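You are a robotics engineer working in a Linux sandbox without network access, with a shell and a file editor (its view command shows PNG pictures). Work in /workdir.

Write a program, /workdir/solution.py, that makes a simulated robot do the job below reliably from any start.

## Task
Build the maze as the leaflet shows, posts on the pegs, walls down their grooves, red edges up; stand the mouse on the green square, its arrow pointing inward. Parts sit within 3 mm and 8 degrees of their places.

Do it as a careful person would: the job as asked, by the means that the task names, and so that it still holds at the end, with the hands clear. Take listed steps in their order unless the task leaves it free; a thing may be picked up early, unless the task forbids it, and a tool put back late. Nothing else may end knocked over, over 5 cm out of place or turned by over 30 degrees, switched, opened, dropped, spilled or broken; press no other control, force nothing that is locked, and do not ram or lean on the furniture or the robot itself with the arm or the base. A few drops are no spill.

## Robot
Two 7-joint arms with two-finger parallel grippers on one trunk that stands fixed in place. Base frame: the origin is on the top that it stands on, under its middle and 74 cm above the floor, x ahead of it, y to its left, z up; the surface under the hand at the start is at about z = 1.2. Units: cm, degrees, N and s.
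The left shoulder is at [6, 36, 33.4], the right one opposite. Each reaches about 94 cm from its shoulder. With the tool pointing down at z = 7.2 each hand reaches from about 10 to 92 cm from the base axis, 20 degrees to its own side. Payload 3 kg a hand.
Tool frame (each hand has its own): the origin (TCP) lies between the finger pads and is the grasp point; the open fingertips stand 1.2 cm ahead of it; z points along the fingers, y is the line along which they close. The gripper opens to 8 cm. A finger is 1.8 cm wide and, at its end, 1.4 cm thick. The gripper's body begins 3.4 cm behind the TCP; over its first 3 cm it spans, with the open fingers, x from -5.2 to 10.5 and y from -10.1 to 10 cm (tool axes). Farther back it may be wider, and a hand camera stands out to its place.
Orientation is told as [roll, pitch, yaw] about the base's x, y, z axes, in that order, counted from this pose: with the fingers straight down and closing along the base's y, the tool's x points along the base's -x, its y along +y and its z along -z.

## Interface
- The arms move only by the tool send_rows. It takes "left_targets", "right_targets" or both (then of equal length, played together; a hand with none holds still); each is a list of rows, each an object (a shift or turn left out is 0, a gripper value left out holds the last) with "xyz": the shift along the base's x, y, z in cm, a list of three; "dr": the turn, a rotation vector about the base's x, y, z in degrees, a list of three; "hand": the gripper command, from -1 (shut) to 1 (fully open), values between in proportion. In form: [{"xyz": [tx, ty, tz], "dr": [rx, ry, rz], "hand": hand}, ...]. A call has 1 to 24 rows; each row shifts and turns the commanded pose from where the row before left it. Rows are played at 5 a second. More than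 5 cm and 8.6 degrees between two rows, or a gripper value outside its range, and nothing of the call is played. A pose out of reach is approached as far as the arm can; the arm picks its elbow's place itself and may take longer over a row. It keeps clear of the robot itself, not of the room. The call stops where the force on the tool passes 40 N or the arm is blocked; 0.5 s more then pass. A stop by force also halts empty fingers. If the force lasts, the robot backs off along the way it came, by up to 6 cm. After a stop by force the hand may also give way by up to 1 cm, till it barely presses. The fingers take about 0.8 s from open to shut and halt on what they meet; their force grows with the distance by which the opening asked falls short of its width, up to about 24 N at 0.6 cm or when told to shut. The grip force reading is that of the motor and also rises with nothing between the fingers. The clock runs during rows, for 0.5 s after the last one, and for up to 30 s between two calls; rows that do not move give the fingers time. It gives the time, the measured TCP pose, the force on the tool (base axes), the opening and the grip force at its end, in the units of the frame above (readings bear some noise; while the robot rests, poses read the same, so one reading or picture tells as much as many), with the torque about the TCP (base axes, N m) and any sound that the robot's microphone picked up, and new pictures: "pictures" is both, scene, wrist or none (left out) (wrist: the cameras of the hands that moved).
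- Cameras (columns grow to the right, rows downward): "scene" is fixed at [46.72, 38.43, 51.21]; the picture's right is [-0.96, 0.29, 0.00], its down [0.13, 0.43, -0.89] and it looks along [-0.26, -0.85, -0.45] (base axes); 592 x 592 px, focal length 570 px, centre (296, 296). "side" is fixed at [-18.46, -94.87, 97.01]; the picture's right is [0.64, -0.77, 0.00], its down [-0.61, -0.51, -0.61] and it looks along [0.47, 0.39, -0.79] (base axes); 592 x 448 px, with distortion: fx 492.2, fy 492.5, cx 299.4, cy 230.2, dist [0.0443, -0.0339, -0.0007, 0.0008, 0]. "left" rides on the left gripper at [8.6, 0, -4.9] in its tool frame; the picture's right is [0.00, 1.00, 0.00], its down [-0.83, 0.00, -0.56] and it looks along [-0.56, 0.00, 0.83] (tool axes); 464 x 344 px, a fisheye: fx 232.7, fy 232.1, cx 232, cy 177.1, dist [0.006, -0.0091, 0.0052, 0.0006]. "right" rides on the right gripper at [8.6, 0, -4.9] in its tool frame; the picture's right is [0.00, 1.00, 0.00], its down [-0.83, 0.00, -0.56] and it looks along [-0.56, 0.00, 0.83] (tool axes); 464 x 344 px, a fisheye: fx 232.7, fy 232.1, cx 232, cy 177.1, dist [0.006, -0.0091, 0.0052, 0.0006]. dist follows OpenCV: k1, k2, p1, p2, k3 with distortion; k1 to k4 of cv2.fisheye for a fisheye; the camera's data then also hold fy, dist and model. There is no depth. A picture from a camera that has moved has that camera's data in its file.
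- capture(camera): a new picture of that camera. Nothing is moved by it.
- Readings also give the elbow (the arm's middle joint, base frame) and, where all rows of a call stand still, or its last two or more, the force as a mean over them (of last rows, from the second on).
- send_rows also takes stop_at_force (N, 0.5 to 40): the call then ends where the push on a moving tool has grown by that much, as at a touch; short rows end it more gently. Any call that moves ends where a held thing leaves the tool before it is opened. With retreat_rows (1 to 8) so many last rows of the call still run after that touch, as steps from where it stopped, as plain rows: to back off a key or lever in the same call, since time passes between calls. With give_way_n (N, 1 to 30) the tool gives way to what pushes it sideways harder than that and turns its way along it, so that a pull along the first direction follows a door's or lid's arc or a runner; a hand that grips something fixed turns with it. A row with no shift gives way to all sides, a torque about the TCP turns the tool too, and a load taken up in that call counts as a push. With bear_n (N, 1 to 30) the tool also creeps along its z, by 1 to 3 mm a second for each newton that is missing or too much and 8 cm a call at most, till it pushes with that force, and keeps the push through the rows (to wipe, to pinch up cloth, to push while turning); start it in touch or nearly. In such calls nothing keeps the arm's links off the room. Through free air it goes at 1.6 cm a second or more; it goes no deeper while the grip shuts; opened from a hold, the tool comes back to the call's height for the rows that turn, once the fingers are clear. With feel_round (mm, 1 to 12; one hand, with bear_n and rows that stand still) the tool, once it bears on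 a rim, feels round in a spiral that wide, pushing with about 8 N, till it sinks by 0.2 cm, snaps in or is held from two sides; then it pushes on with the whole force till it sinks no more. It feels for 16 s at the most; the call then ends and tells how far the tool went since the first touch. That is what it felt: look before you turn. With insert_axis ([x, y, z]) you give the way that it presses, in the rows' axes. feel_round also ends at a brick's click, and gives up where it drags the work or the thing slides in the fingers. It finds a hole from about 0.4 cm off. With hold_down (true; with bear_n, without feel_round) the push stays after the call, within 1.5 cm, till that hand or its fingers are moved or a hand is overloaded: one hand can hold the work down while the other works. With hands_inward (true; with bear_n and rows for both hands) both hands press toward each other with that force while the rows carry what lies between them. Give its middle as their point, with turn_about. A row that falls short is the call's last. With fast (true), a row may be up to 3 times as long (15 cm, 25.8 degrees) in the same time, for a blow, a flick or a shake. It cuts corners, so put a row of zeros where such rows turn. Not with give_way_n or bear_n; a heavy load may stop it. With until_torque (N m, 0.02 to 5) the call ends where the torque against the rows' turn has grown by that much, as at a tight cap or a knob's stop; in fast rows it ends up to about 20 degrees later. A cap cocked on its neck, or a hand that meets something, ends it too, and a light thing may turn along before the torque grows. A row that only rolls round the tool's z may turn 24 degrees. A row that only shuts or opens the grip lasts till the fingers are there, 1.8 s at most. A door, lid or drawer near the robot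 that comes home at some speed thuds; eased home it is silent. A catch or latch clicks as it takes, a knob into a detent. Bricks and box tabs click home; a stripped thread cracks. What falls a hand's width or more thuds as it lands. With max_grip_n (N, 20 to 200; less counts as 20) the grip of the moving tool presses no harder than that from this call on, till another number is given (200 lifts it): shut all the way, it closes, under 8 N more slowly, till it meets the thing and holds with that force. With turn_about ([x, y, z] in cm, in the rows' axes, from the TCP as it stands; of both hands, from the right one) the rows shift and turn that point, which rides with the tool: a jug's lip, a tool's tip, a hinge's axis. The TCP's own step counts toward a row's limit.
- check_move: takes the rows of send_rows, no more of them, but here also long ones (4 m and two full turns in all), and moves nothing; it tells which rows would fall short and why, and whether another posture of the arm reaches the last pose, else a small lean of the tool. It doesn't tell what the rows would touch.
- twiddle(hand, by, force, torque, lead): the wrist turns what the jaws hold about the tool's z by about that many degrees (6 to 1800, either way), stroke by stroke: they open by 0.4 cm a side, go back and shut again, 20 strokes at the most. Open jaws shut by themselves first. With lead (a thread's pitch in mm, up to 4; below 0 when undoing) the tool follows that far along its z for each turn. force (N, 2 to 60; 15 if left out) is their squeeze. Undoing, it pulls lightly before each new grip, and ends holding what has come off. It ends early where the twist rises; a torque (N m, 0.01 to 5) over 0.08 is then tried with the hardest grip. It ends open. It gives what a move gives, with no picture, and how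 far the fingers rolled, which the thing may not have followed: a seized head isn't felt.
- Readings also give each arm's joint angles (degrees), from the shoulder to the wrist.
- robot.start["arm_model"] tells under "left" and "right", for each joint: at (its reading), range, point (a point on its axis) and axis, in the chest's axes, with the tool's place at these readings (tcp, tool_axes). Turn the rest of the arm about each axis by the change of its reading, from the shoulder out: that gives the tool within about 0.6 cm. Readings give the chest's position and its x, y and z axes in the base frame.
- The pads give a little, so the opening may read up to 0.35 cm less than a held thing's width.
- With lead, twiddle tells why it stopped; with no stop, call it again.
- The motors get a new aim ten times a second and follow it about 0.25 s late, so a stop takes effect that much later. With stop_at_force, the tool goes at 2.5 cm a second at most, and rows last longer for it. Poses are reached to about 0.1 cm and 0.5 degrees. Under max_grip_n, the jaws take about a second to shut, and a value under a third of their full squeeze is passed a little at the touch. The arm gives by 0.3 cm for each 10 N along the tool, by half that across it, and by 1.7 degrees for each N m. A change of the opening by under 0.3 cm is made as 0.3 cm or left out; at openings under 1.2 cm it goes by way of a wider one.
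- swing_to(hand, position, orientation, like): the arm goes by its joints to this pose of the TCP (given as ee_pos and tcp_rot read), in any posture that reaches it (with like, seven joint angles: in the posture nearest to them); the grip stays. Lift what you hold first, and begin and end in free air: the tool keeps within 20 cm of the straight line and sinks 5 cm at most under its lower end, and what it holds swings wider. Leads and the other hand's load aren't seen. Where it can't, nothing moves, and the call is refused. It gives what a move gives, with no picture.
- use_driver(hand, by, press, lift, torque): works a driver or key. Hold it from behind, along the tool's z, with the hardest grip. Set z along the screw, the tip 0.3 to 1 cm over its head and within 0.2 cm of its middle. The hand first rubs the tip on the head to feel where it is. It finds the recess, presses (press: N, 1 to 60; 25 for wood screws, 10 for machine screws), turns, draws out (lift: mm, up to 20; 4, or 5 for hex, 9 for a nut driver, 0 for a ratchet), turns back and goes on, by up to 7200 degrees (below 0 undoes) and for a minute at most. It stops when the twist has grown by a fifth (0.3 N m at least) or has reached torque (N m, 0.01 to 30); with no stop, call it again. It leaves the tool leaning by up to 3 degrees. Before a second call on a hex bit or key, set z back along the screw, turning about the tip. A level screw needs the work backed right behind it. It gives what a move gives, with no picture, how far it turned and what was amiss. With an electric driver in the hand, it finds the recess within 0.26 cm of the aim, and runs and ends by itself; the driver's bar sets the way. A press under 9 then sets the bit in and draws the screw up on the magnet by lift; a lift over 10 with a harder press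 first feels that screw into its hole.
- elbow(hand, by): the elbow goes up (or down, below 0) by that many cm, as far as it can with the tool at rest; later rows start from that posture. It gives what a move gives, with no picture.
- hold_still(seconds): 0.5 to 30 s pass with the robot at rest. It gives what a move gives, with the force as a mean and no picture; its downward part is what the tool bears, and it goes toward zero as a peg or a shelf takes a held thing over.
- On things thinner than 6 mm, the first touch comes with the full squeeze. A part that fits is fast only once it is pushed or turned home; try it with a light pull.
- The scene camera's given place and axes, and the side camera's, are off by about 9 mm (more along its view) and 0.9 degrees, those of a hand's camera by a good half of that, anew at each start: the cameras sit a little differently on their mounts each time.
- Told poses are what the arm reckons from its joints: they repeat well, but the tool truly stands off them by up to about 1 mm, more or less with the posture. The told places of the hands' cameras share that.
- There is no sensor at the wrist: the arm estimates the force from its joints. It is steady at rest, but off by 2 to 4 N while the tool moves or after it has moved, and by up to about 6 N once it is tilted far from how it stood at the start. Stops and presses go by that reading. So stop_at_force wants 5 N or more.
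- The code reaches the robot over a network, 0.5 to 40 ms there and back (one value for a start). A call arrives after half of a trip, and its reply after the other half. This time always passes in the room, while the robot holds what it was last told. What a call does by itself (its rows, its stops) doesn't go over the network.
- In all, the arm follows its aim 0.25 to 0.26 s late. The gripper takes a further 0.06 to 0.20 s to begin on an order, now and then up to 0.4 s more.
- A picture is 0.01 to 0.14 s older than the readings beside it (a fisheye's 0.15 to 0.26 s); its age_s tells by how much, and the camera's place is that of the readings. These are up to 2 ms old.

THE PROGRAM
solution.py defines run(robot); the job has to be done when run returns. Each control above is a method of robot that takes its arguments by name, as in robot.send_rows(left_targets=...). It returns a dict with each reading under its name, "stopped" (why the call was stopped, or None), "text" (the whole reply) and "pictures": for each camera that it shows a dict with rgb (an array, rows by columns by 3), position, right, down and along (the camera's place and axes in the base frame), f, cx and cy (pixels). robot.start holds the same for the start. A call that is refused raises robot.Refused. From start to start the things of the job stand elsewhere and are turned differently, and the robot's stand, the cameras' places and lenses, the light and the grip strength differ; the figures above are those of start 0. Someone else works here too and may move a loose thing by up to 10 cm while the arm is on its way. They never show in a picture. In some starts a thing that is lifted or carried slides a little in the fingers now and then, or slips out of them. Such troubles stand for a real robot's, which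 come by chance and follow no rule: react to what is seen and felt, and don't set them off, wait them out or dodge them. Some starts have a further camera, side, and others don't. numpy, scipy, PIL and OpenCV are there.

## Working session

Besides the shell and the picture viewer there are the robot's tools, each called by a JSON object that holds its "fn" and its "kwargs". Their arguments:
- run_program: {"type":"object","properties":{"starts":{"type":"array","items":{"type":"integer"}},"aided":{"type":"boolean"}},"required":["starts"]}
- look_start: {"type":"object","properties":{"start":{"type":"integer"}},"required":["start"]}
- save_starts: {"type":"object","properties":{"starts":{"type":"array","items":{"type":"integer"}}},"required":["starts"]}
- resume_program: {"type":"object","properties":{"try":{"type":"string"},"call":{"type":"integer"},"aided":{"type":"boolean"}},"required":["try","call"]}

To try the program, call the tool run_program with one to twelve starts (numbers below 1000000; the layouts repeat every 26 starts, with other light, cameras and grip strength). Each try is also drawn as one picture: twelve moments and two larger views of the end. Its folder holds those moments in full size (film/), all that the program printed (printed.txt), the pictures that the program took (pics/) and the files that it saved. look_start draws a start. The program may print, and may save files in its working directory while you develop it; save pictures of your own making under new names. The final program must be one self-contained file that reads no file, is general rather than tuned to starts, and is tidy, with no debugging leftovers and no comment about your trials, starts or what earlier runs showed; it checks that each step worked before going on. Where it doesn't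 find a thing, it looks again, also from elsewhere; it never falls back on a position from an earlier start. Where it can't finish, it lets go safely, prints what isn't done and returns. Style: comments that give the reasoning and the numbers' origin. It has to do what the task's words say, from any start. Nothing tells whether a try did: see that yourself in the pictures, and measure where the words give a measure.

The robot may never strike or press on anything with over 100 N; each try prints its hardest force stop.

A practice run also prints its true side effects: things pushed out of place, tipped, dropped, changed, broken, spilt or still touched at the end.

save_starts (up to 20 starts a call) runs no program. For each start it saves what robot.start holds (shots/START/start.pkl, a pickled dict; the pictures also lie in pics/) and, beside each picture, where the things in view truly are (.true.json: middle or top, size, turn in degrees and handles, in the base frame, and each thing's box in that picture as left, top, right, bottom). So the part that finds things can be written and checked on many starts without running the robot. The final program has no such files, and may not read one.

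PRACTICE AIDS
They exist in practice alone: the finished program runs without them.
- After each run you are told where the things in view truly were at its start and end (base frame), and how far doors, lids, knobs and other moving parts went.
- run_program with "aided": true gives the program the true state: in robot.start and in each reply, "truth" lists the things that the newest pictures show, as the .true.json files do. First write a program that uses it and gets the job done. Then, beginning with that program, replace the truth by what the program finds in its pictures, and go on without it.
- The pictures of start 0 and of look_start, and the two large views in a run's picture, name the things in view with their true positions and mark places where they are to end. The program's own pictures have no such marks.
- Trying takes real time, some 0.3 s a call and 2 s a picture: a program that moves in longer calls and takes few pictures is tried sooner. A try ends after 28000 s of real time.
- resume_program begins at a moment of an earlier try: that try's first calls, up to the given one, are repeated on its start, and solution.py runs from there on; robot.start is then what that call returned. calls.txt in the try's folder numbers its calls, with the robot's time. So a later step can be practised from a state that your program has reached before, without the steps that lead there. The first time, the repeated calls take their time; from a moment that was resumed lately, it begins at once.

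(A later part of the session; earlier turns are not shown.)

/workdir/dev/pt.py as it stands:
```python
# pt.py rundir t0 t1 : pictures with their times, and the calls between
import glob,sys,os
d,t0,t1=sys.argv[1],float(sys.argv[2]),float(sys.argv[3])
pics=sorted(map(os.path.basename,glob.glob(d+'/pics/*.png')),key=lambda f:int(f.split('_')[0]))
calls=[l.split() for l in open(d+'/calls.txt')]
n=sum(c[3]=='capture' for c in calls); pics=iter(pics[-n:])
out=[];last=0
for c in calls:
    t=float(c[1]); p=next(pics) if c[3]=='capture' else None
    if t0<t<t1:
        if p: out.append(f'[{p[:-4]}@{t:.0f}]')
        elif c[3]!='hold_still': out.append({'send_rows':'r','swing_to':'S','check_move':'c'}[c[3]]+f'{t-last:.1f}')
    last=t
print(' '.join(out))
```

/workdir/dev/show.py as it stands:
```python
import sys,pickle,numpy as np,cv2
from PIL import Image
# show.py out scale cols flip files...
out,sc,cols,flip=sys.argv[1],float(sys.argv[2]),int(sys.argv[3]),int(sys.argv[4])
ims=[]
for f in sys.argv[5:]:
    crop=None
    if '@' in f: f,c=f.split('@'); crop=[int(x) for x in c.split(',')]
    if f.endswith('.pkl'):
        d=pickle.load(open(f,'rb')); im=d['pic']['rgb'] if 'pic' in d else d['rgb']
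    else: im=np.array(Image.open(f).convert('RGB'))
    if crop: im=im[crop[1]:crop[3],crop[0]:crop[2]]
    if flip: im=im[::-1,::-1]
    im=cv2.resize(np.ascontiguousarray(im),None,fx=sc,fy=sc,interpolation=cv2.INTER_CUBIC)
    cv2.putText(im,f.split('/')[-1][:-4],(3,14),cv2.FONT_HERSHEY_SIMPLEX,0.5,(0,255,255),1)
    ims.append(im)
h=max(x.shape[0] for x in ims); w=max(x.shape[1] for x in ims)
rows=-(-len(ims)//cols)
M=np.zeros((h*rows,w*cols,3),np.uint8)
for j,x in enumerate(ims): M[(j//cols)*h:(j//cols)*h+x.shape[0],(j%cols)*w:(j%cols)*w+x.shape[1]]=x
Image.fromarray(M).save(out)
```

{"fn": "run_program", "kwargs": {"starts": [500006,500007,500009,500010,500011,500013,500015,500016,500017,500018,500021,500023]}}

```text
start 500006: the program ran to its end; ended at 721 s after 493 calls; force stops 0; side effects: none; picture: runs/048_start500006/film.png
truly, at the start (base frame, cm): maze post middle [51.6, -80.0, 1.8], turned -19.0 degrees; maze post middle [30.4, -25.6, 1.8], turned -57.0 degrees; maze post middle [20.8, -73.6, 1.8], turned 103.0 degrees; maze post middle [54.2, -19.0, 1.8], turned 35.0 degrees; maze post middle [46.2, -94.4, 1.8], turned 18.0 degrees; maze post middle [50.4, -22.0, 1.8], turned 39.0 degrees; maze wall middle [6.1, -19.0, 1.8], turned 135.0 degrees; maze wall middle [48.0, -73.2, 1.8], turned 56.0 degrees; maze wall middle [17.7, -8.3, 1.8], turned -4.0 degrees; maze wall middle [13.3, -65.3, 1.8], turned 90.0 degrees; maze wall middle [17.5, -24.5, 1.8], turned 141.0 degrees; maze wall middle [18.6, -88.2, 1.8], turned -62.0 degrees; maze wall middle [30.4, -7.7, 1.8], turned -13.0 degrees; maze wall middle [31.6, -79.3, 1.8], turned -105.0 degrees; maze wall middle [34.8, -14.9, 1.8], turned 140.0 degrees; robot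 mouse middle [7.3, -73.3, 1.1], turned -149.0 degrees
truly, at the end (base frame, cm): maze post middle [31.6, -48.6, 3.0], turned 90.0 degrees; maze post middle [41.2, -58.2, 3.0], turned -90.0 degrees; maze post middle [41.2, -48.6, 3.0], turned 0.0 degrees; maze post middle [31.6, -58.2, 3.0], turned 90.0 degrees; maze post middle [31.6, -39.0, 3.0], turned 0.0 degrees; maze post middle [41.2, -39.0, 3.0], turned -90.0 degrees; maze wall middle [22.0, -53.4, 3.0], turned -90.0 degrees; maze wall middle [41.3, -53.5, 3.0], turned -90.0 degrees; maze wall middle [22.0, -43.7, 3.0], turned -90.0 degrees; maze wall middle [31.6, -63.0, 3.0], turned 90.0 degrees; maze wall middle [22.1, -62.9, 3.0], turned 90.0 degrees; maze wall middle [36.4, -48.6, 3.0], turned 0.0 degrees; maze wall middle [26.9, -39.0, 3.0], turned 0.0 degrees; maze wall middle [46.1, -58.2, 3.0], turned 0.0 degrees; maze wall middle [36.4, -39.0, 3.0], turned -180.0 degrees; robot mouse middle [26.8, -34.2, 2.3], turned -90.0 degrees

start 500007: the program ran to its end; ended at 596 s after 471 calls; force stops 0; side effects: none; picture: runs/048_start500007/film.png
truly, at the start (base frame, cm): maze post middle [44.6, -68.7, 1.8], turned 136.0 degrees; maze post middle [27.7, 9.9, 1.8], turned 32.0 degrees; maze post middle [62.3, -66.6, 1.8], turned 107.0 degrees; maze post middle [31.4, 5.4, 1.8], turned 47.0 degrees; maze post middle [19.5, -80.8, 1.8], turned -136.0 degrees; maze post middle [26.7, -13.8, 1.8], turned -78.0 degrees; maze wall middle [35.0, -14.5, 1.8], turned -41.0 degrees; maze wall middle [11.0, -57.7, 1.8], turned -72.0 degrees; maze wall middle [47.1, -11.3, 1.8], turned 12.0 degrees; maze wall middle [29.9, -74.5, 1.8], turned 122.0 degrees; maze wall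 middle [51.4, -5.0, 1.8], turned -11.0 degrees; maze wall middle [14.3, -80.9, 1.8], turned 78.0 degrees; maze wall middle [26.0, -7.1, 1.8], turned 63.0 degrees; maze wall middle [40.4, -73.6, 1.8], turned 86.0 degrees; maze wall middle [40.6, 1.4, 1.8], turned -150.0 degrees; robot mouse middle [40.2, -87.8, 1.1], turned -97.0 degrees
truly, at the end (base frame, cm): maze post middle [31.6, -38.6, 3.0], turned 180.0 degrees; maze post middle [41.2, -38.6, 3.0], turned 90.0 degrees; maze post middle [41.2, -48.2, 3.0], turned -90.0 degrees; maze post middle [31.6, -29.0, 3.0], turned 0.0 degrees; maze post middle [31.6, -48.2, 3.0], turned -90.0 degrees; maze post middle [41.2, -29.0, 3.0], turned -90.0 degrees; maze wall middle [22.0, -43.4, 3.0], turned 90.0 degrees; maze wall middle [22.0, -53.0, 3.0], turned -90.0 degrees; maze wall middle [26.9, -29.0, 3.0], turned 0.0 degrees; maze wall middle [31.7, -53.0, 3.0], turned 90.0 degrees; maze wall middle [36.4, -38.6, 3.0], turned 0.0 degrees; maze wall middle [36.4, -29.0, 3.0], turned -180.0 degrees; maze wall middle [22.1, -33.7, 3.0], turned 90.0 degrees; maze wall middle [46.0, -48.2, 3.0], turned 180.0 degrees; maze wall middle [41.3, -43.4, 3.0], turned 90.0 degrees; robot mouse middle [26.8, -24.2, 2.3], turned -90.0 degrees

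start 500009: the program ran to its end; ended at 634 s after 477 calls; force stops 0; side effects: none; picture: runs/048_start500009/film.png
truly, at the start (base frame, cm): maze post middle [41.2, -63.4, 1.8], turned -50.0 degrees; maze post middle [24.4, -12.2, 1.8], turned -148.0 degrees; maze post middle [39.3, -68.0, 1.8], turned 151.0 degrees; maze post middle [15.4, -2.8, 1.8], turned 150.0 degrees; maze post middle [18.8, -60.3, 1.8], turned -123.0 degrees; maze post middle [35.0, 5.9, 1.8], turned -99.0 degrees; maze wall middle [64.6, -8.7, 1.8], turned 9.0 degrees; maze wall middle [39.0, -77.2, 1.8], turned -3.0 degrees; maze wall middle [49.6, 2.2, 1.8], turned 49.0 degrees; maze wall middle [13.1, -73.1, 1.8], turned 48.0 degrees; maze wall middle [57.9, -17.7, 1.8], turned 27.0 degrees; maze wall middle [53.0, -72.4, 1.8], turned -102.0 degrees; maze wall middle [17.2, -20.8, 1.8], turned -122.0 degrees; maze wall middle [32.3, -86.3, 1.8], turned 27.0 degrees; maze wall middle [25.3, 0.9, 1.8], turned 28.0 degrees; robot mouse middle [21.3, -66.8, 1.1], turned -81.0 degrees
truly, at the end (base frame, cm): maze post middle [31.6, -48.2, 3.0], turned 0.0 degrees; maze post middle [41.2, -38.6, 3.0], turned 177.0 degrees; maze post middle [31.6, -29.0, 3.0], turned 180.0 degrees; maze post middle [41.2, -29.0, 3.0], turned -180.0 degrees; maze post middle [41.2, -48.2, 3.0], turned 1.0 degrees; maze post middle [31.6, -38.6, 3.0], turned 180.0 degrees; maze wall middle [41.2, -43.4, 3.0], turned -90.0 degrees; maze wall middle [46.0, -48.2, 3.0], turned 0.0 degrees; maze wall middle [36.4, -38.6, 3.0], turned 0.0 degrees; maze wall middle [36.4, -29.0, 3.0], turned -180.0 degrees; maze wall middle [22.0, -53.0, 3.0], turned -90.0 degrees; maze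 wall middle [26.8, -29.0, 3.0], turned 0.0 degrees; maze wall middle [22.0, -43.4, 3.0], turned 90.0 degrees; maze wall middle [22.0, -33.8, 3.0], turned 90.0 degrees; maze wall middle [31.6, -53.0, 3.0], turned -90.0 degrees; robot mouse middle [26.8, -24.2, 2.3], turned -90.0 degrees

start 500010: the program ran to its end; ended at 648 s after 498 calls; force stops 0; side effects: none; picture: runs/048_start500010/film.png
truly, at the start (base frame, cm): maze post middle [26.9, -58.7, 1.8], turned -43.0 degrees; maze post middle [24.6, 12.3, 1.8], turned 84.0 degrees; maze post middle [36.4, -62.6, 1.8], turned 163.0 degrees; maze post middle [15.6, 24.4, 1.8], turned 121.0 degrees; maze post middle [29.5, -54.2, 1.8], turned -23.0 degrees; maze post middle [21.1, 23.0, 1.8], turned -140.0 degrees; maze wall middle [16.7, -11.8, 1.8], turned -177.0 degrees; maze wall middle [41.0, -45.6, 1.8], turned -167.0 degrees; maze wall middle [38.2, 9.9, 1.8], turned -151.0 degrees; maze wall middle [43.4, -55.6, 1.8], turned -121.0 degrees; maze wall middle [34.5, 22.1, 1.8], turned -142.0 degrees; maze wall middle [26.6, -50.5, 1.8], turned -173.0 degrees; maze wall middle [47.1, 18.4, 1.8], turned -87.0 degrees; maze wall middle [48.8, -66.2, 1.8], turned -170.0 degrees; maze wall middle [14.7, 1.8, 1.8], turned -85.0 degrees; robot mouse middle [57.9, -44.4, 1.1], turned 101.0 degrees
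truly, at the end (base frame, cm): maze post middle [31.6, -9.0, 3.0], turned -2.0 degrees; maze post middle [31.6, -28.2, 3.0], turned 0.0 degrees; maze post middle [41.2, -28.2, 3.0], turned 180.0 degrees; maze post middle [41.2, -9.0, 3.0], turned -177.0 degrees; maze post middle [41.2, -18.6, 3.0], turned -1.0 degrees; maze post middle [31.6, -18.6, 3.0], turned -89.0 degrees; maze wall middle [31.6, -33.0, 3.0], turned -90.0 degrees; maze wall middle [36.4, -9.0, 3.0], turned -180.0 degrees; maze wall middle [45.9, -28.2, 3.0], turned -180.0 degrees; maze wall middle [26.8, -9.0, 3.0], turned 180.0 degrees; maze wall middle [41.2, -23.4, 3.0], turned 90.0 degrees; maze wall middle [22.0, -32.9, 3.0], turned -90.0 degrees; maze wall middle [36.4, -18.5, 3.0], turned 180.0 degrees; maze wall middle [22.0, -23.3, 3.0], turned -90.0 degrees; maze wall middle [22.0, -13.8, 3.0], turned 90.0 degrees; robot mouse middle [26.8, -4.2, 2.3], turned -90.0 degrees

start 500011: the program ran to its end; ended at 655 s after 489 calls; force stops 0; side effects: none; picture: runs/048_start500011/film.png
truly, at the start (base frame, cm): maze post middle [41.8, -52.3, 1.8], turned 157.0 degrees; maze post middle [53.5, -5.0, 1.8], turned 71.0 degrees; maze post middle [5.7, -59.5, 1.8], turned 101.0 degrees; maze post middle [28.3, -3.8, 1.8], turned -62.0 degrees; maze post middle [24.7, -75.7, 1.8], turned 76.0 degrees; maze post middle [38.2, -0.7, 1.8], turned -132.0 degrees; maze wall middle [20.2, -3.0, 1.8], turned 175.0 degrees; maze wall middle [26.4, -56.2, 1.8], turned 177.0 degrees; maze wall middle [59.4, 7.0, 1.8], turned 12.0 degrees; maze wall middle [12.1, -23.7, 1.8], turned 137.0 degrees; maze wall middle [30.6, 3.7, 1.8], turned -52.0 degrees; maze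 wall middle [41.1, -73.5, 1.8], turned 9.0 degrees; maze wall middle [43.5, 2.9, 1.8], turned -94.0 degrees; maze wall middle [17.8, -46.8, 1.8], turned -125.0 degrees; maze wall middle [29.8, 12.6, 1.8], turned -134.0 degrees; robot mouse middle [39.0, -62.1, 1.1], turned 129.0 degrees
truly, at the end (base frame, cm): maze post middle [41.2, -38.2, 3.0], turned -90.0 degrees; maze post middle [41.2, -28.6, 3.0], turned -90.0 degrees; maze post middle [41.2, -19.0, 3.0], turned -180.0 degrees; maze post middle [31.6, -28.6, 3.0], turned 179.0 degrees; maze post middle [31.6, -19.0, 3.0], turned 180.0 degrees; maze post middle [31.6, -38.2, 3.0], turned 179.0 degrees; maze wall middle [36.5, -19.0, 3.0], turned 0.0 degrees; maze wall middle [22.1, -43.0, 3.0], turned 90.0 degrees; maze wall middle [36.4, -28.7, 3.0], turned 0.0 degrees; maze wall middle [22.0, -23.8, 3.0], turned 90.0 degrees; maze wall middle [26.8, -19.0, 3.0], turned 180.0 degrees; maze wall middle [31.6, -43.0, 3.0], turned -90.0 degrees; maze wall middle [41.2, -33.4, 3.0], turned 90.0 degrees; maze wall middle [22.0, -33.4, 3.0], turned 90.0 degrees; maze wall middle [46.1, -38.2, 3.0], turned 180.0 degrees; robot mouse middle [26.9, -14.2, 2.3], turned -90.0 degrees

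start 500013: the program ran to its end; ended at 669 s after 507 calls; force stops 0; side effects: none; picture: runs/048_start500013/film.png
truly, at the start (base frame, cm): maze post middle [15.4, -74.5, 1.8], turned 95.0 degrees; maze post middle [9.5, -19.2, 1.8], turned 163.0 degrees; maze post middle [15.9, -50.4, 1.8], turned -67.0 degrees; maze post middle [11.7, -6.3, 1.8], turned 96.0 degrees; maze post middle [53.1, -64.6, 1.8], turned 69.0 degrees; maze post middle [56.3, 6.4, 1.8], turned 13.0 degrees; maze wall middle [31.4, 1.7, 1.8], turned -2.0 degrees; maze wall middle [16.1, -67.8, 1.8], turned -70.0 degrees; maze wall middle [14.6, 15.8, 1.8], turned 136.0 degrees; maze wall middle [22.0, -62.2, 1.8], turned -77.0 degrees; maze wall middle [51.4, 0.7, 1.8], turned -98.0 degrees; maze wall middle [40.2, -74.3, 1.8], turned 61.0 degrees; maze wall middle [44.2, 7.6, 1.8], turned 69.0 degrees; maze wall middle [32.7, -53.0, 1.8], turned -28.0 degrees; maze wall middle [39.8, -2.1, 1.8], turned -13.0 degrees; robot mouse middle [53.3, -57.5, 1.1], turned -120.0 degrees
truly, at the end (base frame, cm): maze post middle [31.6, -19.0, 3.0], turned 180.0 degrees; maze post middle [41.2, -28.6, 3.0], turned 90.0 degrees; maze post middle [41.2, -19.0, 3.0], turned 0.0 degrees; maze post middle [41.2, -38.2, 3.0], turned 90.0 degrees; maze post middle [31.6, -28.6, 3.0], turned 90.0 degrees; maze post middle [31.6, -38.2, 3.0], turned 0.0 degrees; maze wall middle [31.6, -43.0, 3.0], turned -90.0 degrees; maze wall middle [22.1, -33.4, 3.0], turned 90.0 degrees; maze wall middle [36.5, -19.0, 3.0], turned 0.0 degrees; maze wall middle [22.0, -23.8, 3.0], turned 90.0 degrees; maze wall middle [41.3, -33.4, 3.0], turned 90.0 degrees; maze wall middle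 [46.1, -38.2, 3.0], turned -180.0 degrees; maze wall middle [36.5, -28.6, 3.0], turned 0.0 degrees; maze wall middle [22.1, -42.9, 3.0], turned -90.0 degrees; maze wall middle [26.9, -18.9, 3.0], turned 0.0 degrees; robot mouse middle [26.9, -14.2, 2.3], turned -90.0 degrees

start 500015: the program ran to its end; ended at 804 s after 575 calls; force stops 0; side effects: none; picture: runs/048_start500015/film.png
truly, at the start (base frame, cm): maze post middle [32.3, -38.1, 1.8], turned 38.0 degrees; maze post middle [32.5, 30.9, 1.8], turned 31.0 degrees; maze post middle [34.9, -32.3, 1.8], turned -77.0 degrees; maze post middle [34.2, 42.7, 1.8], turned -129.0 degrees; maze post middle [29.9, -27.4, 1.8], turned 157.0 degrees; maze post middle [14.9, 20.7, 1.8], turned -174.0 degrees; maze wall middle [39.9, 49.3, 1.8], turned -54.0 degrees; maze wall middle [37.7, -26.8, 1.8], turned -172.0 degrees; maze wall middle [21.1, 41.5, 1.8], turned 172.0 degrees; maze wall middle [32.1, -21.6, 1.8], turned 167.0 degrees; maze wall middle [40.1, 36.5, 1.8], turned -166.0 degrees; maze wall middle [50.8, -39.7, 1.8], turned 82.0 degrees; maze wall middle [64.4, 28.3, 1.8], turned 69.0 degrees; maze wall middle [36.6, -43.6, 1.8], turned -95.0 degrees; maze wall middle [32.1, 26.0, 1.8], turned 172.0 degrees; robot mouse middle [12.3, -18.3, 1.1], turned 88.0 degrees
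truly, at the end (base frame, cm): maze post middle [31.6, 1.4, 3.0], turned -91.0 degrees; maze post middle [41.2, 11.0, 3.0], turned -90.0 degrees; maze post middle [31.6, 11.0, 3.0], turned 90.0 degrees; maze post middle [41.2, 1.4, 3.0], turned 89.0 degrees; maze post middle [31.6, -8.2, 3.0], turned 0.0 degrees; maze post middle [41.2, -8.2, 3.0], turned -90.0 degrees; maze wall middle [22.0, -3.4, 3.0], turned 90.0 degrees; maze wall middle [46.1, -8.2, 3.0], turned -180.0 degrees; maze wall middle [22.0, -12.9, 3.0], turned 90.0 degrees; maze wall middle [36.4, 11.0, 3.0], turned 180.0 degrees; maze wall middle [31.7, -13.1, 3.0], turned 90.0 degrees; maze wall middle [41.2, -3.3, 3.0], turned 90.0 degrees; maze wall middle [22.0, 6.1, 3.0], turned 90.0 degrees; maze wall middle [26.8, 11.0, 3.0], turned -180.0 degrees; maze wall middle [36.4, 1.4, 3.0], turned -180.0 degrees; robot mouse middle [26.8, 15.8, 2.3], turned -90.0 degrees
Searching: a wall slipped out of the fingers.
Searching: a wall slipped out of the fingers.

start 500016: the program ran to its end; ended at 1100 s after 725 calls; force stops 0; side effects: none; picture: runs/048_start500016/film.png
truly, at the start (base frame, cm): maze post middle [52.2, -78.1, 1.8], turned -73.0 degrees; maze post middle [16.6, -49.3, 1.8], turned -116.0 degrees; maze post middle [9.5, -66.7, 1.8], turned 4.0 degrees; maze post middle [46.3, -3.6, 1.8], turned -52.0 degrees; maze post middle [13.0, -71.6, 1.8], turned 107.0 degrees; maze post middle [48.9, -13.6, 1.8], turned 159.0 degrees; maze wall middle [19.2, -24.3, 1.8], turned -23.0 degrees; maze wall middle [42.4, -79.8, 1.8], turned 100.0 degrees; maze wall middle [33.0, -22.3, 1.8], turned -37.0 degrees; maze wall middle [12.9, -82.0, 1.8],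 turned 134.0 degrees; maze wall middle [32.6, -11.6, 1.8], turned -166.0 degrees; maze wall middle [60.8, -75.4, 1.8], turned 59.0 degrees; maze wall middle [44.4, -25.2, 1.8], turned -164.0 degrees; maze wall middle [23.3, -87.5, 1.8], turned 43.0 degrees; maze wall middle [42.7, -12.5, 1.8], turned 120.0 degrees; robot mouse middle [33.0, -82.5, 1.1], turned -28.0 degrees
truly, at the end (base frame, cm): maze post middle [31.6, -39.0, 3.0], turned -2.0 degrees; maze post middle [41.2, -58.2, 3.0], turned 177.0 degrees; maze post middle [41.2, -48.6, 3.0], turned 90.0 degrees; maze post middle [31.6, -58.2, 3.0], turned -90.0 degrees; maze post middle [41.2, -39.0, 3.0], turned 0.0 degrees; maze post middle [31.6, -48.6, 3.0], turned 95.0 degrees; maze wall middle [22.1, -53.3, 3.0], turned 90.0 degrees; maze wall middle [36.5, -48.5, 3.0], turned 179.0 degrees; maze wall middle [22.1, -62.9, 3.0], turned -90.0 degrees; maze wall middle [46.1, -58.3, 3.0], turned -180.0 degrees; maze wall middle [31.6, -62.9, 3.0], turned 90.0 degrees; maze wall middle [22.1, -43.8, 3.0], turned 90.0 degrees; maze wall middle [36.5, -39.0, 3.0], turned -180.0 degrees; maze wall middle [41.2, -53.3, 3.0], turned 90.0 degrees; maze wall middle [26.8, -39.0, 3.0], turned 0.0 degrees; robot mouse middle [26.8, -34.1, 2.3], turned -90.0 degrees
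Searching: a wall slipped out of the fingers.
Trying again: the wall does not go in.
Trying again: the wall does not show in the fingers as it should.
Searching: a wall slipped out of the fingers.
Trying again: the mouse has shifted in the fingers.
Trying again: the mouse has shifted in the fingers.
Trying again: the mouse has shifted in the fingers.

start 500017: the program ran to its end; ended at 909 s after 605 calls; force stops 1, the hardest at 40 N; side effects: none; picture: runs/048_start500017/film.png
truly, at the start (base frame, cm): maze post middle [39.4, -32.2, 1.8], turned 148.0 degrees; maze post middle [34.0, 32.2, 1.8], turned 27.0 degrees; maze post middle [16.9, -30.7, 1.8], turned -3.0 degrees; maze post middle [48.6, 37.2, 1.8], turned 15.0 degrees; maze post middle [39.7, -37.8, 1.8], turned 51.0 degrees; maze post middle [29.6, 35.5, 1.8], turned -137.0 degrees; maze wall middle [39.3, 33.9, 1.8], turned 106.0 degrees; maze wall middle [52.5, -37.7, 1.8], turned 8.0 degrees; maze wall middle [16.6, 28.5, 1.8], turned 76.0 degrees; maze wall middle [12.2, -16.6, 1.8], turned -101.0 degrees; maze wall middle [47.0, 28.7, 1.8], turned -94.0 degrees; maze wall middle [31.3, -26.6, 1.8], turned -94.0 degrees; maze wall middle [11.1, 13.3, 1.8], turned 50.0 degrees; maze wall middle [45.7, -27.1, 1.8], turned 91.0 degrees; maze wall middle [57.1, 28.0, 1.8], turned -93.0 degrees; robot mouse middle [41.4, -44.1, 1.1], turned -132.0 degrees
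truly, at the end (base frame, cm): maze post middle [31.6, 1.4, 3.0], turned -91.0 degrees; maze post middle [31.6, 11.0, 3.0], turned 179.0 degrees; maze post middle [41.2, 1.4, 3.0], turned 0.0 degrees; maze post middle [41.2, -8.2, 3.0], turned -92.0 degrees; maze post middle [31.6, -8.2, 3.0], turned -90.0 degrees; maze post middle [41.2, 11.0, 3.0], turned -90.0 degrees; maze wall middle [26.9, 11.0, 3.0], turned 0.0 degrees; maze wall middle [31.6, -13.0, 3.0], turned 90.0 degrees; maze wall middle [22.0, -3.4, 3.0], turned 90.0 degrees; maze wall middle [22.0, -13.0, 3.0], turned -90.0 degrees; maze wall middle [46.1, -8.3, 3.0], turned -180.0 degrees; maze wall middle [41.2, -3.4, 3.0], turned -90.0 degrees; maze wall middle [36.5, 11.0, 3.0], turned 180.0 degrees; maze wall middle [36.4, 1.3, 3.0], turned -180.0 degrees; maze wall middle [22.0, 6.1, 3.0], turned 90.0 degrees; robot mouse middle [26.8, 15.9, 2.3], turned -90.0 degrees
Searching: a post slipped out of the fingers.
Trying again: the wall does not show in the fingers as it should.
Searching: a wall slipped out of the fingers.

start 500018: the program ran to its end; ended at 692 s after 500 calls; force stops 0; side effects: none; picture: runs/048_start500018/film.png
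truly, at the start (base frame, cm): maze post middle [22.5, -52.2, 1.8], turned -88.0 degrees; maze post middle [16.6, -6.0, 1.8], turned 12.0 degrees; maze post middle [41.7, -61.9, 1.8], turned 117.0 degrees; maze post middle [34.7, 2.8, 1.8], turned -9.0 degrees; maze post middle [43.8, -55.6, 1.8], turned -111.0 degrees; maze post middle [24.8, 8.6, 1.8], turned 149.0 degrees; maze wall middle [9.1, 11.9, 1.8], turned -130.0 degrees; maze wall middle [58.5, -54.1, 1.8], turned 31.0 degrees; maze wall middle [12.7, 1.2, 1.8], turned 130.0 degrees; maze wall middle [15.7, -54.0, 1.8], turned -15.0 degrees; maze wall middle [27.1, -0.1, 1.8], turned -105.0 degrees; maze wall middle [14.9, -63.0, 1.8], turned 63.0 degrees; maze wall middle [53.0, 2.6, 1.8], turned 20.0 degrees; maze wall middle [51.8, -66.9, 1.8], turned 21.0 degrees; maze wall middle [48.5, -2.6, 1.8], turned -175.0 degrees; robot mouse middle [28.9, -68.9, 1.1], turned -5.0 degrees
truly, at the end (base frame, cm): maze post middle [41.2, -19.0, 3.0], turned -4.0 degrees; maze post middle [41.2, -28.6, 3.0], turned -1.0 degrees; maze post middle [31.6, -19.0, 3.0], turned -175.0 degrees; maze post middle [31.6, -38.2, 3.0], turned -90.0 degrees; maze post middle [41.2, -38.2, 3.0], turned -180.0 degrees; maze post middle [31.6, -28.6, 3.0], turned 88.0 degrees; maze wall middle [26.8, -19.0, 3.0], turned 180.0 degrees; maze wall middle [36.4, -18.9, 3.0], turned 180.0 degrees; maze wall middle [22.1, -23.8, 3.0], turned -90.0 degrees; maze wall middle [22.1, -43.0, 3.0], turned -90.0 degrees; maze wall middle [46.1, -38.2, 3.0], turned -180.0 degrees; maze wall middle [31.6, -43.0, 3.0], turned 90.0 degrees; maze wall middle [22.0, -33.3, 3.0], turned 90.0 degrees; maze wall middle [36.4, -28.6, 3.0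], turned 0.0 degrees; maze wall middle [41.1, -33.3, 3.0], turned 90.0 degrees; robot mouse middle [26.8, -14.1, 2.3], turned -90.0 degrees
Trying again: a wall is no longer where it was.

start 500021: the program ran to its end; ended at 658 s after 492 calls; force stops 0; side effects: none; picture: runs/048_start500021/film.png
truly, at the start (base frame, cm): maze post middle [27.2, -52.5, 1.8], turned 139.0 degrees; maze post middle [58.0, 0.4, 1.8], turned -37.0 degrees; maze post middle [21.1, -57.2, 1.8], turned 23.0 degrees; maze post middle [39.9, 11.9, 1.8], turned -61.0 degrees; maze post middle [36.3, -52.0, 1.8], turned 134.0 degrees; maze post middle [28.8, 16.2, 1.8], turned 97.0 degrees; maze wall middle [8.8, -11.7, 1.8], turned -39.0 degrees; maze wall middle [58.0, -57.3, 1.8], turned 85.0 degrees; maze wall middle [23.4, 3.6, 1.8], turned 106.0 degrees; maze wall middle [50.2, -70.1, 1.8], turned -149.0 degrees; maze wall middle [44.6, 1.2, 1.8], turned -81.0 degrees; maze wall middle [11.4, -62.9, 1.8], turned 117.0 degrees; maze wall middle [59.3, 8.7, 1.8], turned 155.0 degrees; maze wall middle [30.7, -58.5, 1.8], turned -2.0 degrees; maze wall middle [31.5, 2.8, 1.8], turned -4.0 degrees; robot mouse middle [21.2, -79.2, 1.1], turned 93.0 degrees
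truly, at the end (base frame, cm): maze post middle [41.2, -19.0, 3.0], turned -180.0 degrees; maze post middle [31.6, -19.0, 3.0], turned 180.0 degrees; maze post middle [41.2, -28.6, 3.0], turned 90.0 degrees; maze post middle [31.6, -38.2, 3.0], turned -90.0 degrees; maze post middle [41.2, -38.2, 3.0], turned 180.0 degrees; maze post middle [31.6, -28.6, 3.0], turned 0.0 degrees; maze wall middle [22.0, -23.8, 3.0], turned 90.0 degrees; maze wall middle [22.0, -33.4, 3.0], turned -90.0 degrees; maze wall middle [26.8, -19.0, 3.0], turned 0.0 degrees; maze wall middle [41.2, -33.5, 3.0], turned 90.0 degrees; maze wall middle [46.1, -38.2, 3.0], turned -180.0 degrees; maze wall middle [22.0, -43.0, 3.0], turned 90.0 degrees; maze wall middle [36.4, -28.6, 3.0], turned -180.0 degrees; maze wall middle [36.5, -19.0, 3.0], turned 0.0 degrees; maze wall middle [31.6, -43.0, 3.0], turned -90.0 degrees; robot mouse middle [26.9, -14.2, 2.3], turned -90.0 degrees

start 500023: the program ran to its end; ended at 715 s after 530 calls; force stops 0; side effects: none; picture: runs/048_start500023/film.png
truly, at the start (base frame, cm): maze post middle [37.2, -57.0, 1.8], turned -76.0 degrees; maze post middle [26.1, 16.0, 1.8], turned -33.0 degrees; maze post middle [46.0, -56.6, 1.8], turned -85.0 degrees; maze post middle [17.3, -12.3, 1.8], turned -71.0 degrees; maze post middle [25.3, -53.7, 1.8], turned -54.0 degrees; maze post middle [11.9, -3.4, 1.8], turned 63.0 degrees; maze wall middle [17.2, 16.6, 1.8], turned 160.0 degrees; maze wall middle [57.8, -56.7, 1.8], turned 17.0 degrees; maze wall middle [31.7, 3.1, 1.8], turned 14.0 degrees; maze wall middle [35.4, -46.1, 1.8], turned 90.0 degrees; maze wall middle [15.9, 27.1, 1.8], turned 8.0 degrees; maze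 wall middle [31.9, -68.7, 1.8], turned -118.0 degrees; maze wall middle [8.9, 9.7, 1.8], turned -169.0 degrees; maze wall middle [48.4, -49.0, 1.8], turned 125.0 degrees; maze wall middle [46.4, 23.2, 1.8], turned -136.0 degrees; robot mouse middle [19.1, -60.2, 1.1], turned 53.0 degrees
truly, at the end (base frame, cm): maze post middle [41.2, -28.2, 3.0], turned -179.0 degrees; maze post middle [31.6, -28.2, 3.0], turned 0.0 degrees; maze post middle [31.6, -18.6, 3.0], turned -94.0 degrees; maze post middle [41.2, -18.6, 3.0], turned 180.0 degrees; maze post middle [31.6, -9.0, 3.0], turned 0.0 degrees; maze post middle [41.2, -9.0, 3.0], turned 90.0 degrees; maze wall middle [46.0, -28.2, 3.0], turned 0.0 degrees; maze wall middle [41.2, -23.3, 3.0], turned 90.0 degrees; maze wall middle [22.1, -13.8, 3.0], turned 90.0 degrees; maze wall middle [36.4, -8.9, 3.0], turned 180.0 degrees; maze wall middle [22.0, -23.4, 3.0], turned 90.0 degrees; maze wall middle [26.8, -9.0, 3.0], turned 0.0 degrees; maze wall middle [22.0, -33.0, 3.0], turned -90.0 degrees; maze wall middle [31.6, -32.9, 3.0], turned 90.0 degrees; maze wall middle [36.4, -18.7, 3.0], turned 1.0 degrees; robot mouse middle [26.8, -4.1, 2.3], turned -91.0 degrees
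```

```bash
cd /workdir; grep -iv 'send_rows$\|swing_to$\|hold_still$\|capture$\|check_move$' runs/048_start500017/calls.txt | head; python dev/pt.py runs/048_start500017 0 910 | fold -w 200
```

```text
[002_right@1] [004_left@2] r0.9 r1.2 r1.9 S2.8 S1.6 [013_right@12] S1.8 [016_right@15] S2.1 [020_right@18] S2.7 [023_right@22] S2.0 [027_right@25] S3.4 [031_right@29] S3.8 [034_right@34] r2.6 S6.2 S1.
5 [041_right@45] c0.2 r1.1 r1.9 r1.0 r1.5 S3.0 S2.8 [052_right@58] r1.2 r0.7 r0.8 r0.7 r1.7 [060_right@64] r2.8 r1.5 r0.9 r1.3 [068_right@72] r2.5 S5.4 [073_right@81] c0.2 r0.9 r2.0 r0.9 r1.5 S3.4 S2.
9 [084_right@94] r1.2 r0.7 r0.8 r1.7 [091_right@99] r2.7 r1.5 r1.0 r1.3 [098_right@107] r2.1 S5.1 [104_right@115] c0.2 r1.0 r1.9 r1.1 r1.3 r0.7 r0.7 S3.4 [115_right@126] r2.3 S2.7 [120_right@133] c0.2
 r0.9 r2.0 r0.9 r1.5 S2.0 S2.2 [131_right@143] r1.2 r1.5 r0.7 r0.8 r1.7 [138_right@150] r2.8 r1.5 r1.0 r1.3 [145_right@158] r1.9 S2.7 [150_right@164] c0.1 r1.0 r1.9 r1.1 r1.6 S1.6 S1.6 [160_right@174]
 r1.2 r0.8 r0.7 r0.8 r1.8 r7.9 [169_right@188] r1.1 r1.4 r1.3 [174_right@193] r2.3 S2.3 S2.1 S2.2 S2.3 [182_left@205] S1.8 [186_left@208] S2.1 [189_left@211] r1.0 S3.1 [193_left@216] c0.2 r1.0 r1.9 r0
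.9 r1.6 S1.3 S1.6 [203_left@226] r1.2 r0.8 r1.7 r8.0 [210_left@239] r1.1 r1.4 r1.3 [215_left@244] r7.3 S2.3 S2.2 [221_left@256] c0.1 r1.7 r2.1 r1.0 r1.7 S10.4 S1.5 S1.8 S1.3 [233_left@279] r2.6 r3.4 r
1.4 r1.3 r1.6 S2.0 S1.4 [243_left@294] c0.2 r1.1 r1.9 r1.1 r1.6 S2.4 S1.4 [253_left@305] r1.9 r0.8 r0.7 r0.7 r1.8 [260_left@312] r3.0 r1.2 r1.5 r1.3 [267_left@320] r1.7 S2.6 [271_left@325] c0.2 r0.9 r
2.0 r0.9 r1.6 S1.6 S2.0 [280_left@335] r1.5 r0.7 r1.8 [286_left@340] r4.5 r1.4 r0.9 r1.4 [292_left@350] r1.7 S2.3 [297_left@355] c0.2 r0.9 r1.9 r1.0 r1.5 S1.3 S1.8 [306_left@364] r1.2 r0.8 r0.7 r0.7 r
1.8 [313_left@371] r4.7 r1.4 r0.9 r1.4 [320_left@380] r1.1 S3.6 [324_left@386] c0.2 r1.0 r1.9 r0.9 r1.6 S2.0 S1.4 [334_left@396] r2.0 r0.7 r0.8 r0.7 r1.5 [341_left@403] r4.8 r1.3 r1.4 r1.3 [347_left@4
13] r3.1 S2.9 S3.2 S1.9 S2.7 [355_right@428] c0.1 r1.0 r2.7 r1.1 r1.6 S1.9 S2.2 [364_right@439] r1.3 r0.8 r0.7 r0.9 r1.7 [372_right@446] r4.6 r1.3 r1.4 r1.3 [378_right@455] r1.9 S2.7 [382_right@461] c
0.1 r0.9 r2.0 r0.9 r1.5 S1.5 S1.5 [392_right@470] r1.3 r0.7 r0.7 r0.8 r1.7 [399_right@477] r4.6 r1.3 r0.9 r1.4 [405_right@486] r1.4 S1.7 S2.2 [411_right@492] c0.1 r1.0 r2.1 r0.9 r1.5 S3.7 S2.8 [420_ri
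ght@506] r1.2 r0.8 r1.7 [425_right@510] r4.5 r1.4 r1.8 r1.4 [432_right@520] r3.9 S2.4 S3.1 S2.3 [438_left@533] c0.2 r1.6 r2.0 r1.1 r1.6 S3.0 S2.5 [448_left@546] S8.8 r1.4 S2.0 [453_left@560] S3.7 [456
_left@564] S2.8 [459_left@568] S2.2 [462_left@572] S3.3 [466_left@576] r30.7 S3.3 [471_left@611] r2.9 r1.8 r3.5 r1.4 S2.1 [478_left@624] S2.1 [481_left@627] S2.5 [484_left@630] S2.3 [487_left@634] S3.
6 [490_left@638] r6.1 S3.2 [495_left@649] c0.2 r0.9 r2.4 r1.4 r1.6 r3.6 S1.2 S5.4 S2.1 S2.9 S1.1 c0.0 r4.2 [510_right@677] c0.2 r2.6 [515_right@681] r2.1 r1.1 r1.4 r2.6 S14.6 S2.5 S3.3 [524_right@710]
 r2.9 r3.3 r0.9 r1.4 r0.7 r2.9 S2.7 S2.1 S2.9 S1.0 [537_left@731] c0.1 r0.9 r2.0 r0.9 r1.7 S2.4 S2.1 [546_left@742] r1.4 r1.5 r0.7 r0.7 r1.8 [553_left@750] r4.6 r1.3 r1.0 r1.3 [560_left@759] r2.7 S4.9
 S1.4 [565_left@769] c0.1 r0.9 r2.1 r0.9 r1.6 S2.0 S3.0 [574_left@781] r1.2 r0.8 r0.7 r1.7 [580_left@786] r4.4 r1.6 r0.9 r1.3 [587_left@796] r16.8 S1.1 S1.4 [592_left@816] c0.2 r0.9 r2.5 r1.1 r1.8 S6.
2 S2.7 [601_left@832] r3.6 r3.2 r0.9 r1.4 r0.7 r1.4 S1.9 S1.3 [612_left@848] c0.1 r0.9 r2.0 r0.9 r1.5 S2.1 S1.6 [621_left@858] r2.0 r0.7 r1.8 [626_left@863] r4.6 r1.3 r0.9 r1.4 [632_left@873] r1.9 S2.
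1 S2.8 S2.4 [638_right@883] c0.1 r1.0 r1.9 r1.1 r1.6 S1.9 S2.1 [648_right@894] r2.2 r0.7 r0.8 r0.7 r1.4 r1.8 r1.4 [657_right@904] r0.9 S2.3 S2.3
```

View /workdir/runs/048_start500017/film.png

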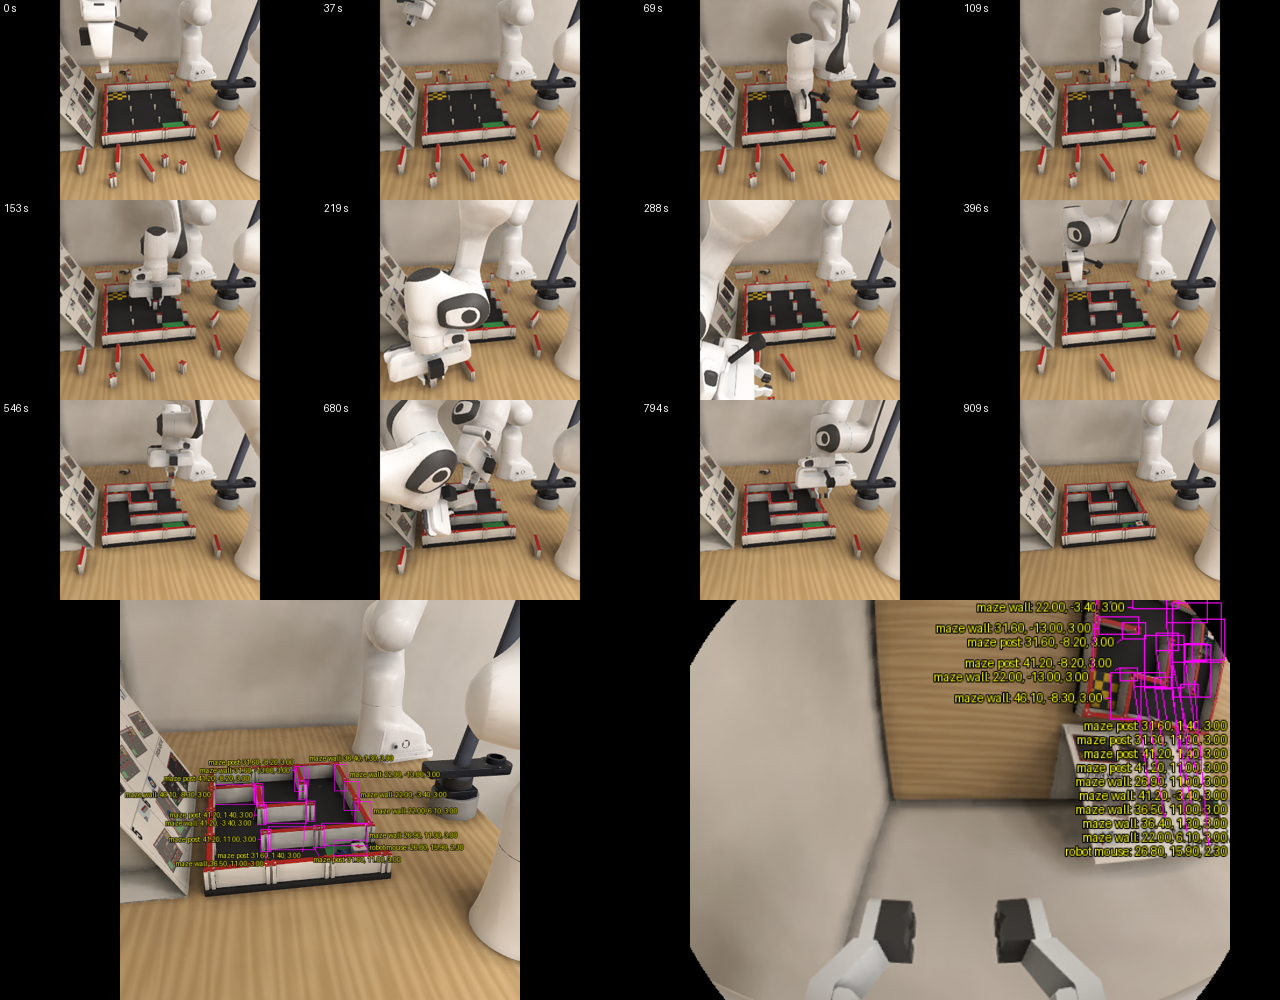

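```bash
cd /workdir && P=runs/048_start500017/pics; python dev/show.py /tmp/a.png 0.85 4 0 $P/438_left.png $P/448_left.png $P/453_left.png $P/456_left.png $P/471_left.png $P/478_left.png $P/481_left.png $P/495_left.png $P/510_right.png $P/515_right.png $P/524_right.png $P/537_left.png
```

```text
(no output)
```

View /tmp/a.png

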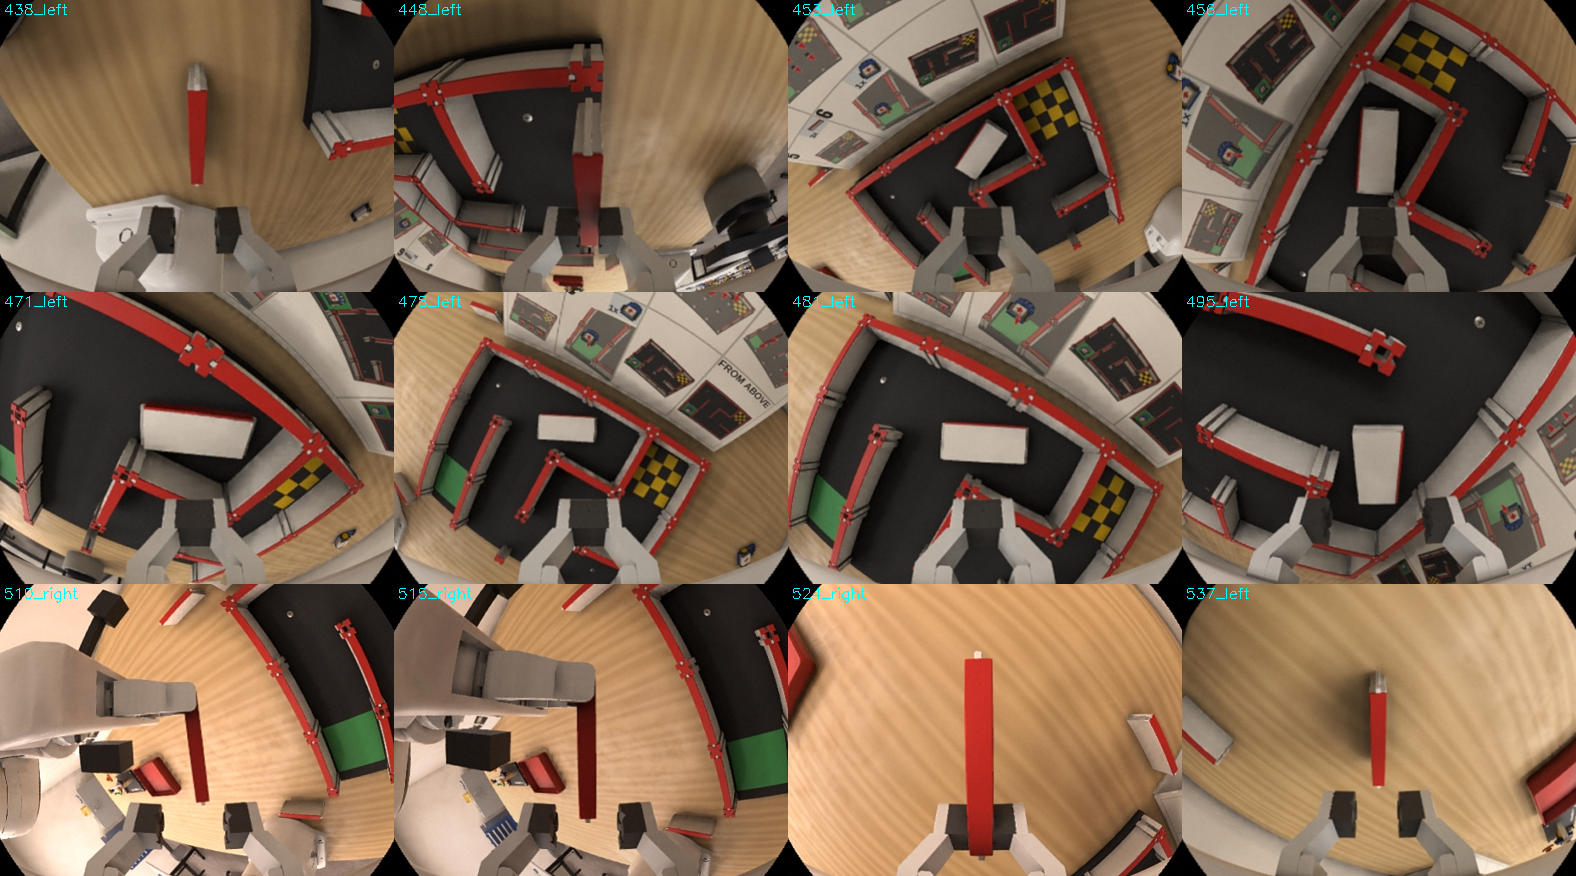

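```bash
cd /workdir && cp solution.py dev/final_048.py && python dev/build.py && cat src/05_dev.py dev/rev.sh
```

```text
2431 lines
import pickle as _pickle, time as _time #DEV
_N=[0]; _T0=_time.process_time(); _F=[] #DEV
def _out(*a): #DEV
    if not _F: _F.append(open('log.txt','w')) #DEV
    print(*a, file=_F[0], flush=True) #DEV
def note(*a): _out('  #', *a) #DEV
def log(name, arm): #DEV
    r, s = arm.reading, arm.side #DEV
    _out(f"    {r['t']:.1f} {s[0]} {name} {r[s+'_ee_pos']} {r[s+'_tcp_rot']} F{r[s+'_wrist_force']} w{r[s+'_grip_width']} g{r[s+'_finger_force']} j{[round(x) for x in r[s+'_joint angles']]}", ('STOP ' + r['stopped'][:230]) if r['stopped'] else '') #DEV
    if any(w in r['text'] for w in ('thud', 'click', 'crack', 'microphone', 'sound', 'heard')): _out('    TEXT', r['text'][-300:].replace('\n', ' | '), [k for k in r if 'right' not in k and 'left' not in k]) #DEV
def keep(view, picture, arm): #DEV
    _N[0] += 1 #DEV
    _pickle.dump({'pic': picture, 'tool': view.tool, 'mount': view.mount, 'opening': view.opening, 'side': arm.side, 'held': arm.held and (arm.held.kind, arm.held.frame), 'reading': {k: v for k, v in arm.reading.items() if k != 'pictures'}}, open(f'v{_N[0]:03d}.pkl', 'wb')) #DEV
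    _out(f'  # view v{_N[0]:03d} cpu {_time.process_time()-_T0:.0f}') #DEV
def dump(name, *a): #DEV
    _pickle.dump([[{'pic': {'rgb': v.rgb, 'f': v.focal[0], 'fy': v.focal[1], 'cx': v.centre[0], 'cy': v.centre[1], 'dist': list(v.lens[-2::-1])}, 'tool': v.tool, 'mount': v.mount, 'opening': v.opening} for v in a[0]], *a[1:]], open(f'{name}{_N[0]:03d}.pkl', 'wb')) #DEV
import faulthandler as _fh, signal as _sig #DEV
_W=open('watchdog.txt','w') if __name__!='devlib' else None #DEV
_fh.dump_traceback_later(5400, exit=True, file=_W) #DEV
def _cpu(*a): raise RuntimeError('cpu watchdog') #DEV
try: _sig.signal(_sig.SIGPROF,_cpu); _sig.setitimer(_sig.ITIMER_PROF,2000) #DEV
except Exception as _e: print('no cpu watchdog',_e) #DEV
#!/bin/bash
grep -E "FAULT|LOSS|# gone|NO PLAN|# fallen|SLID|Traceback|DRAG|PUSH|was blocked|STOP.*(40|blocked)" runs/$1*/log.txt | sed "s/runs\/$1_start//; s/\/log.txt//; s/array//g" | cut -c1-160
grep -h "result ('mouse" runs/$1*/log.txt | sed 's/.*\[/[/' | cut -c1-20 | tr '\n' ' '; echo
for d in runs/$1*; do echo -n "${d##*start}:$(grep -c '# search' $d/log.txt) "; done; echo
```

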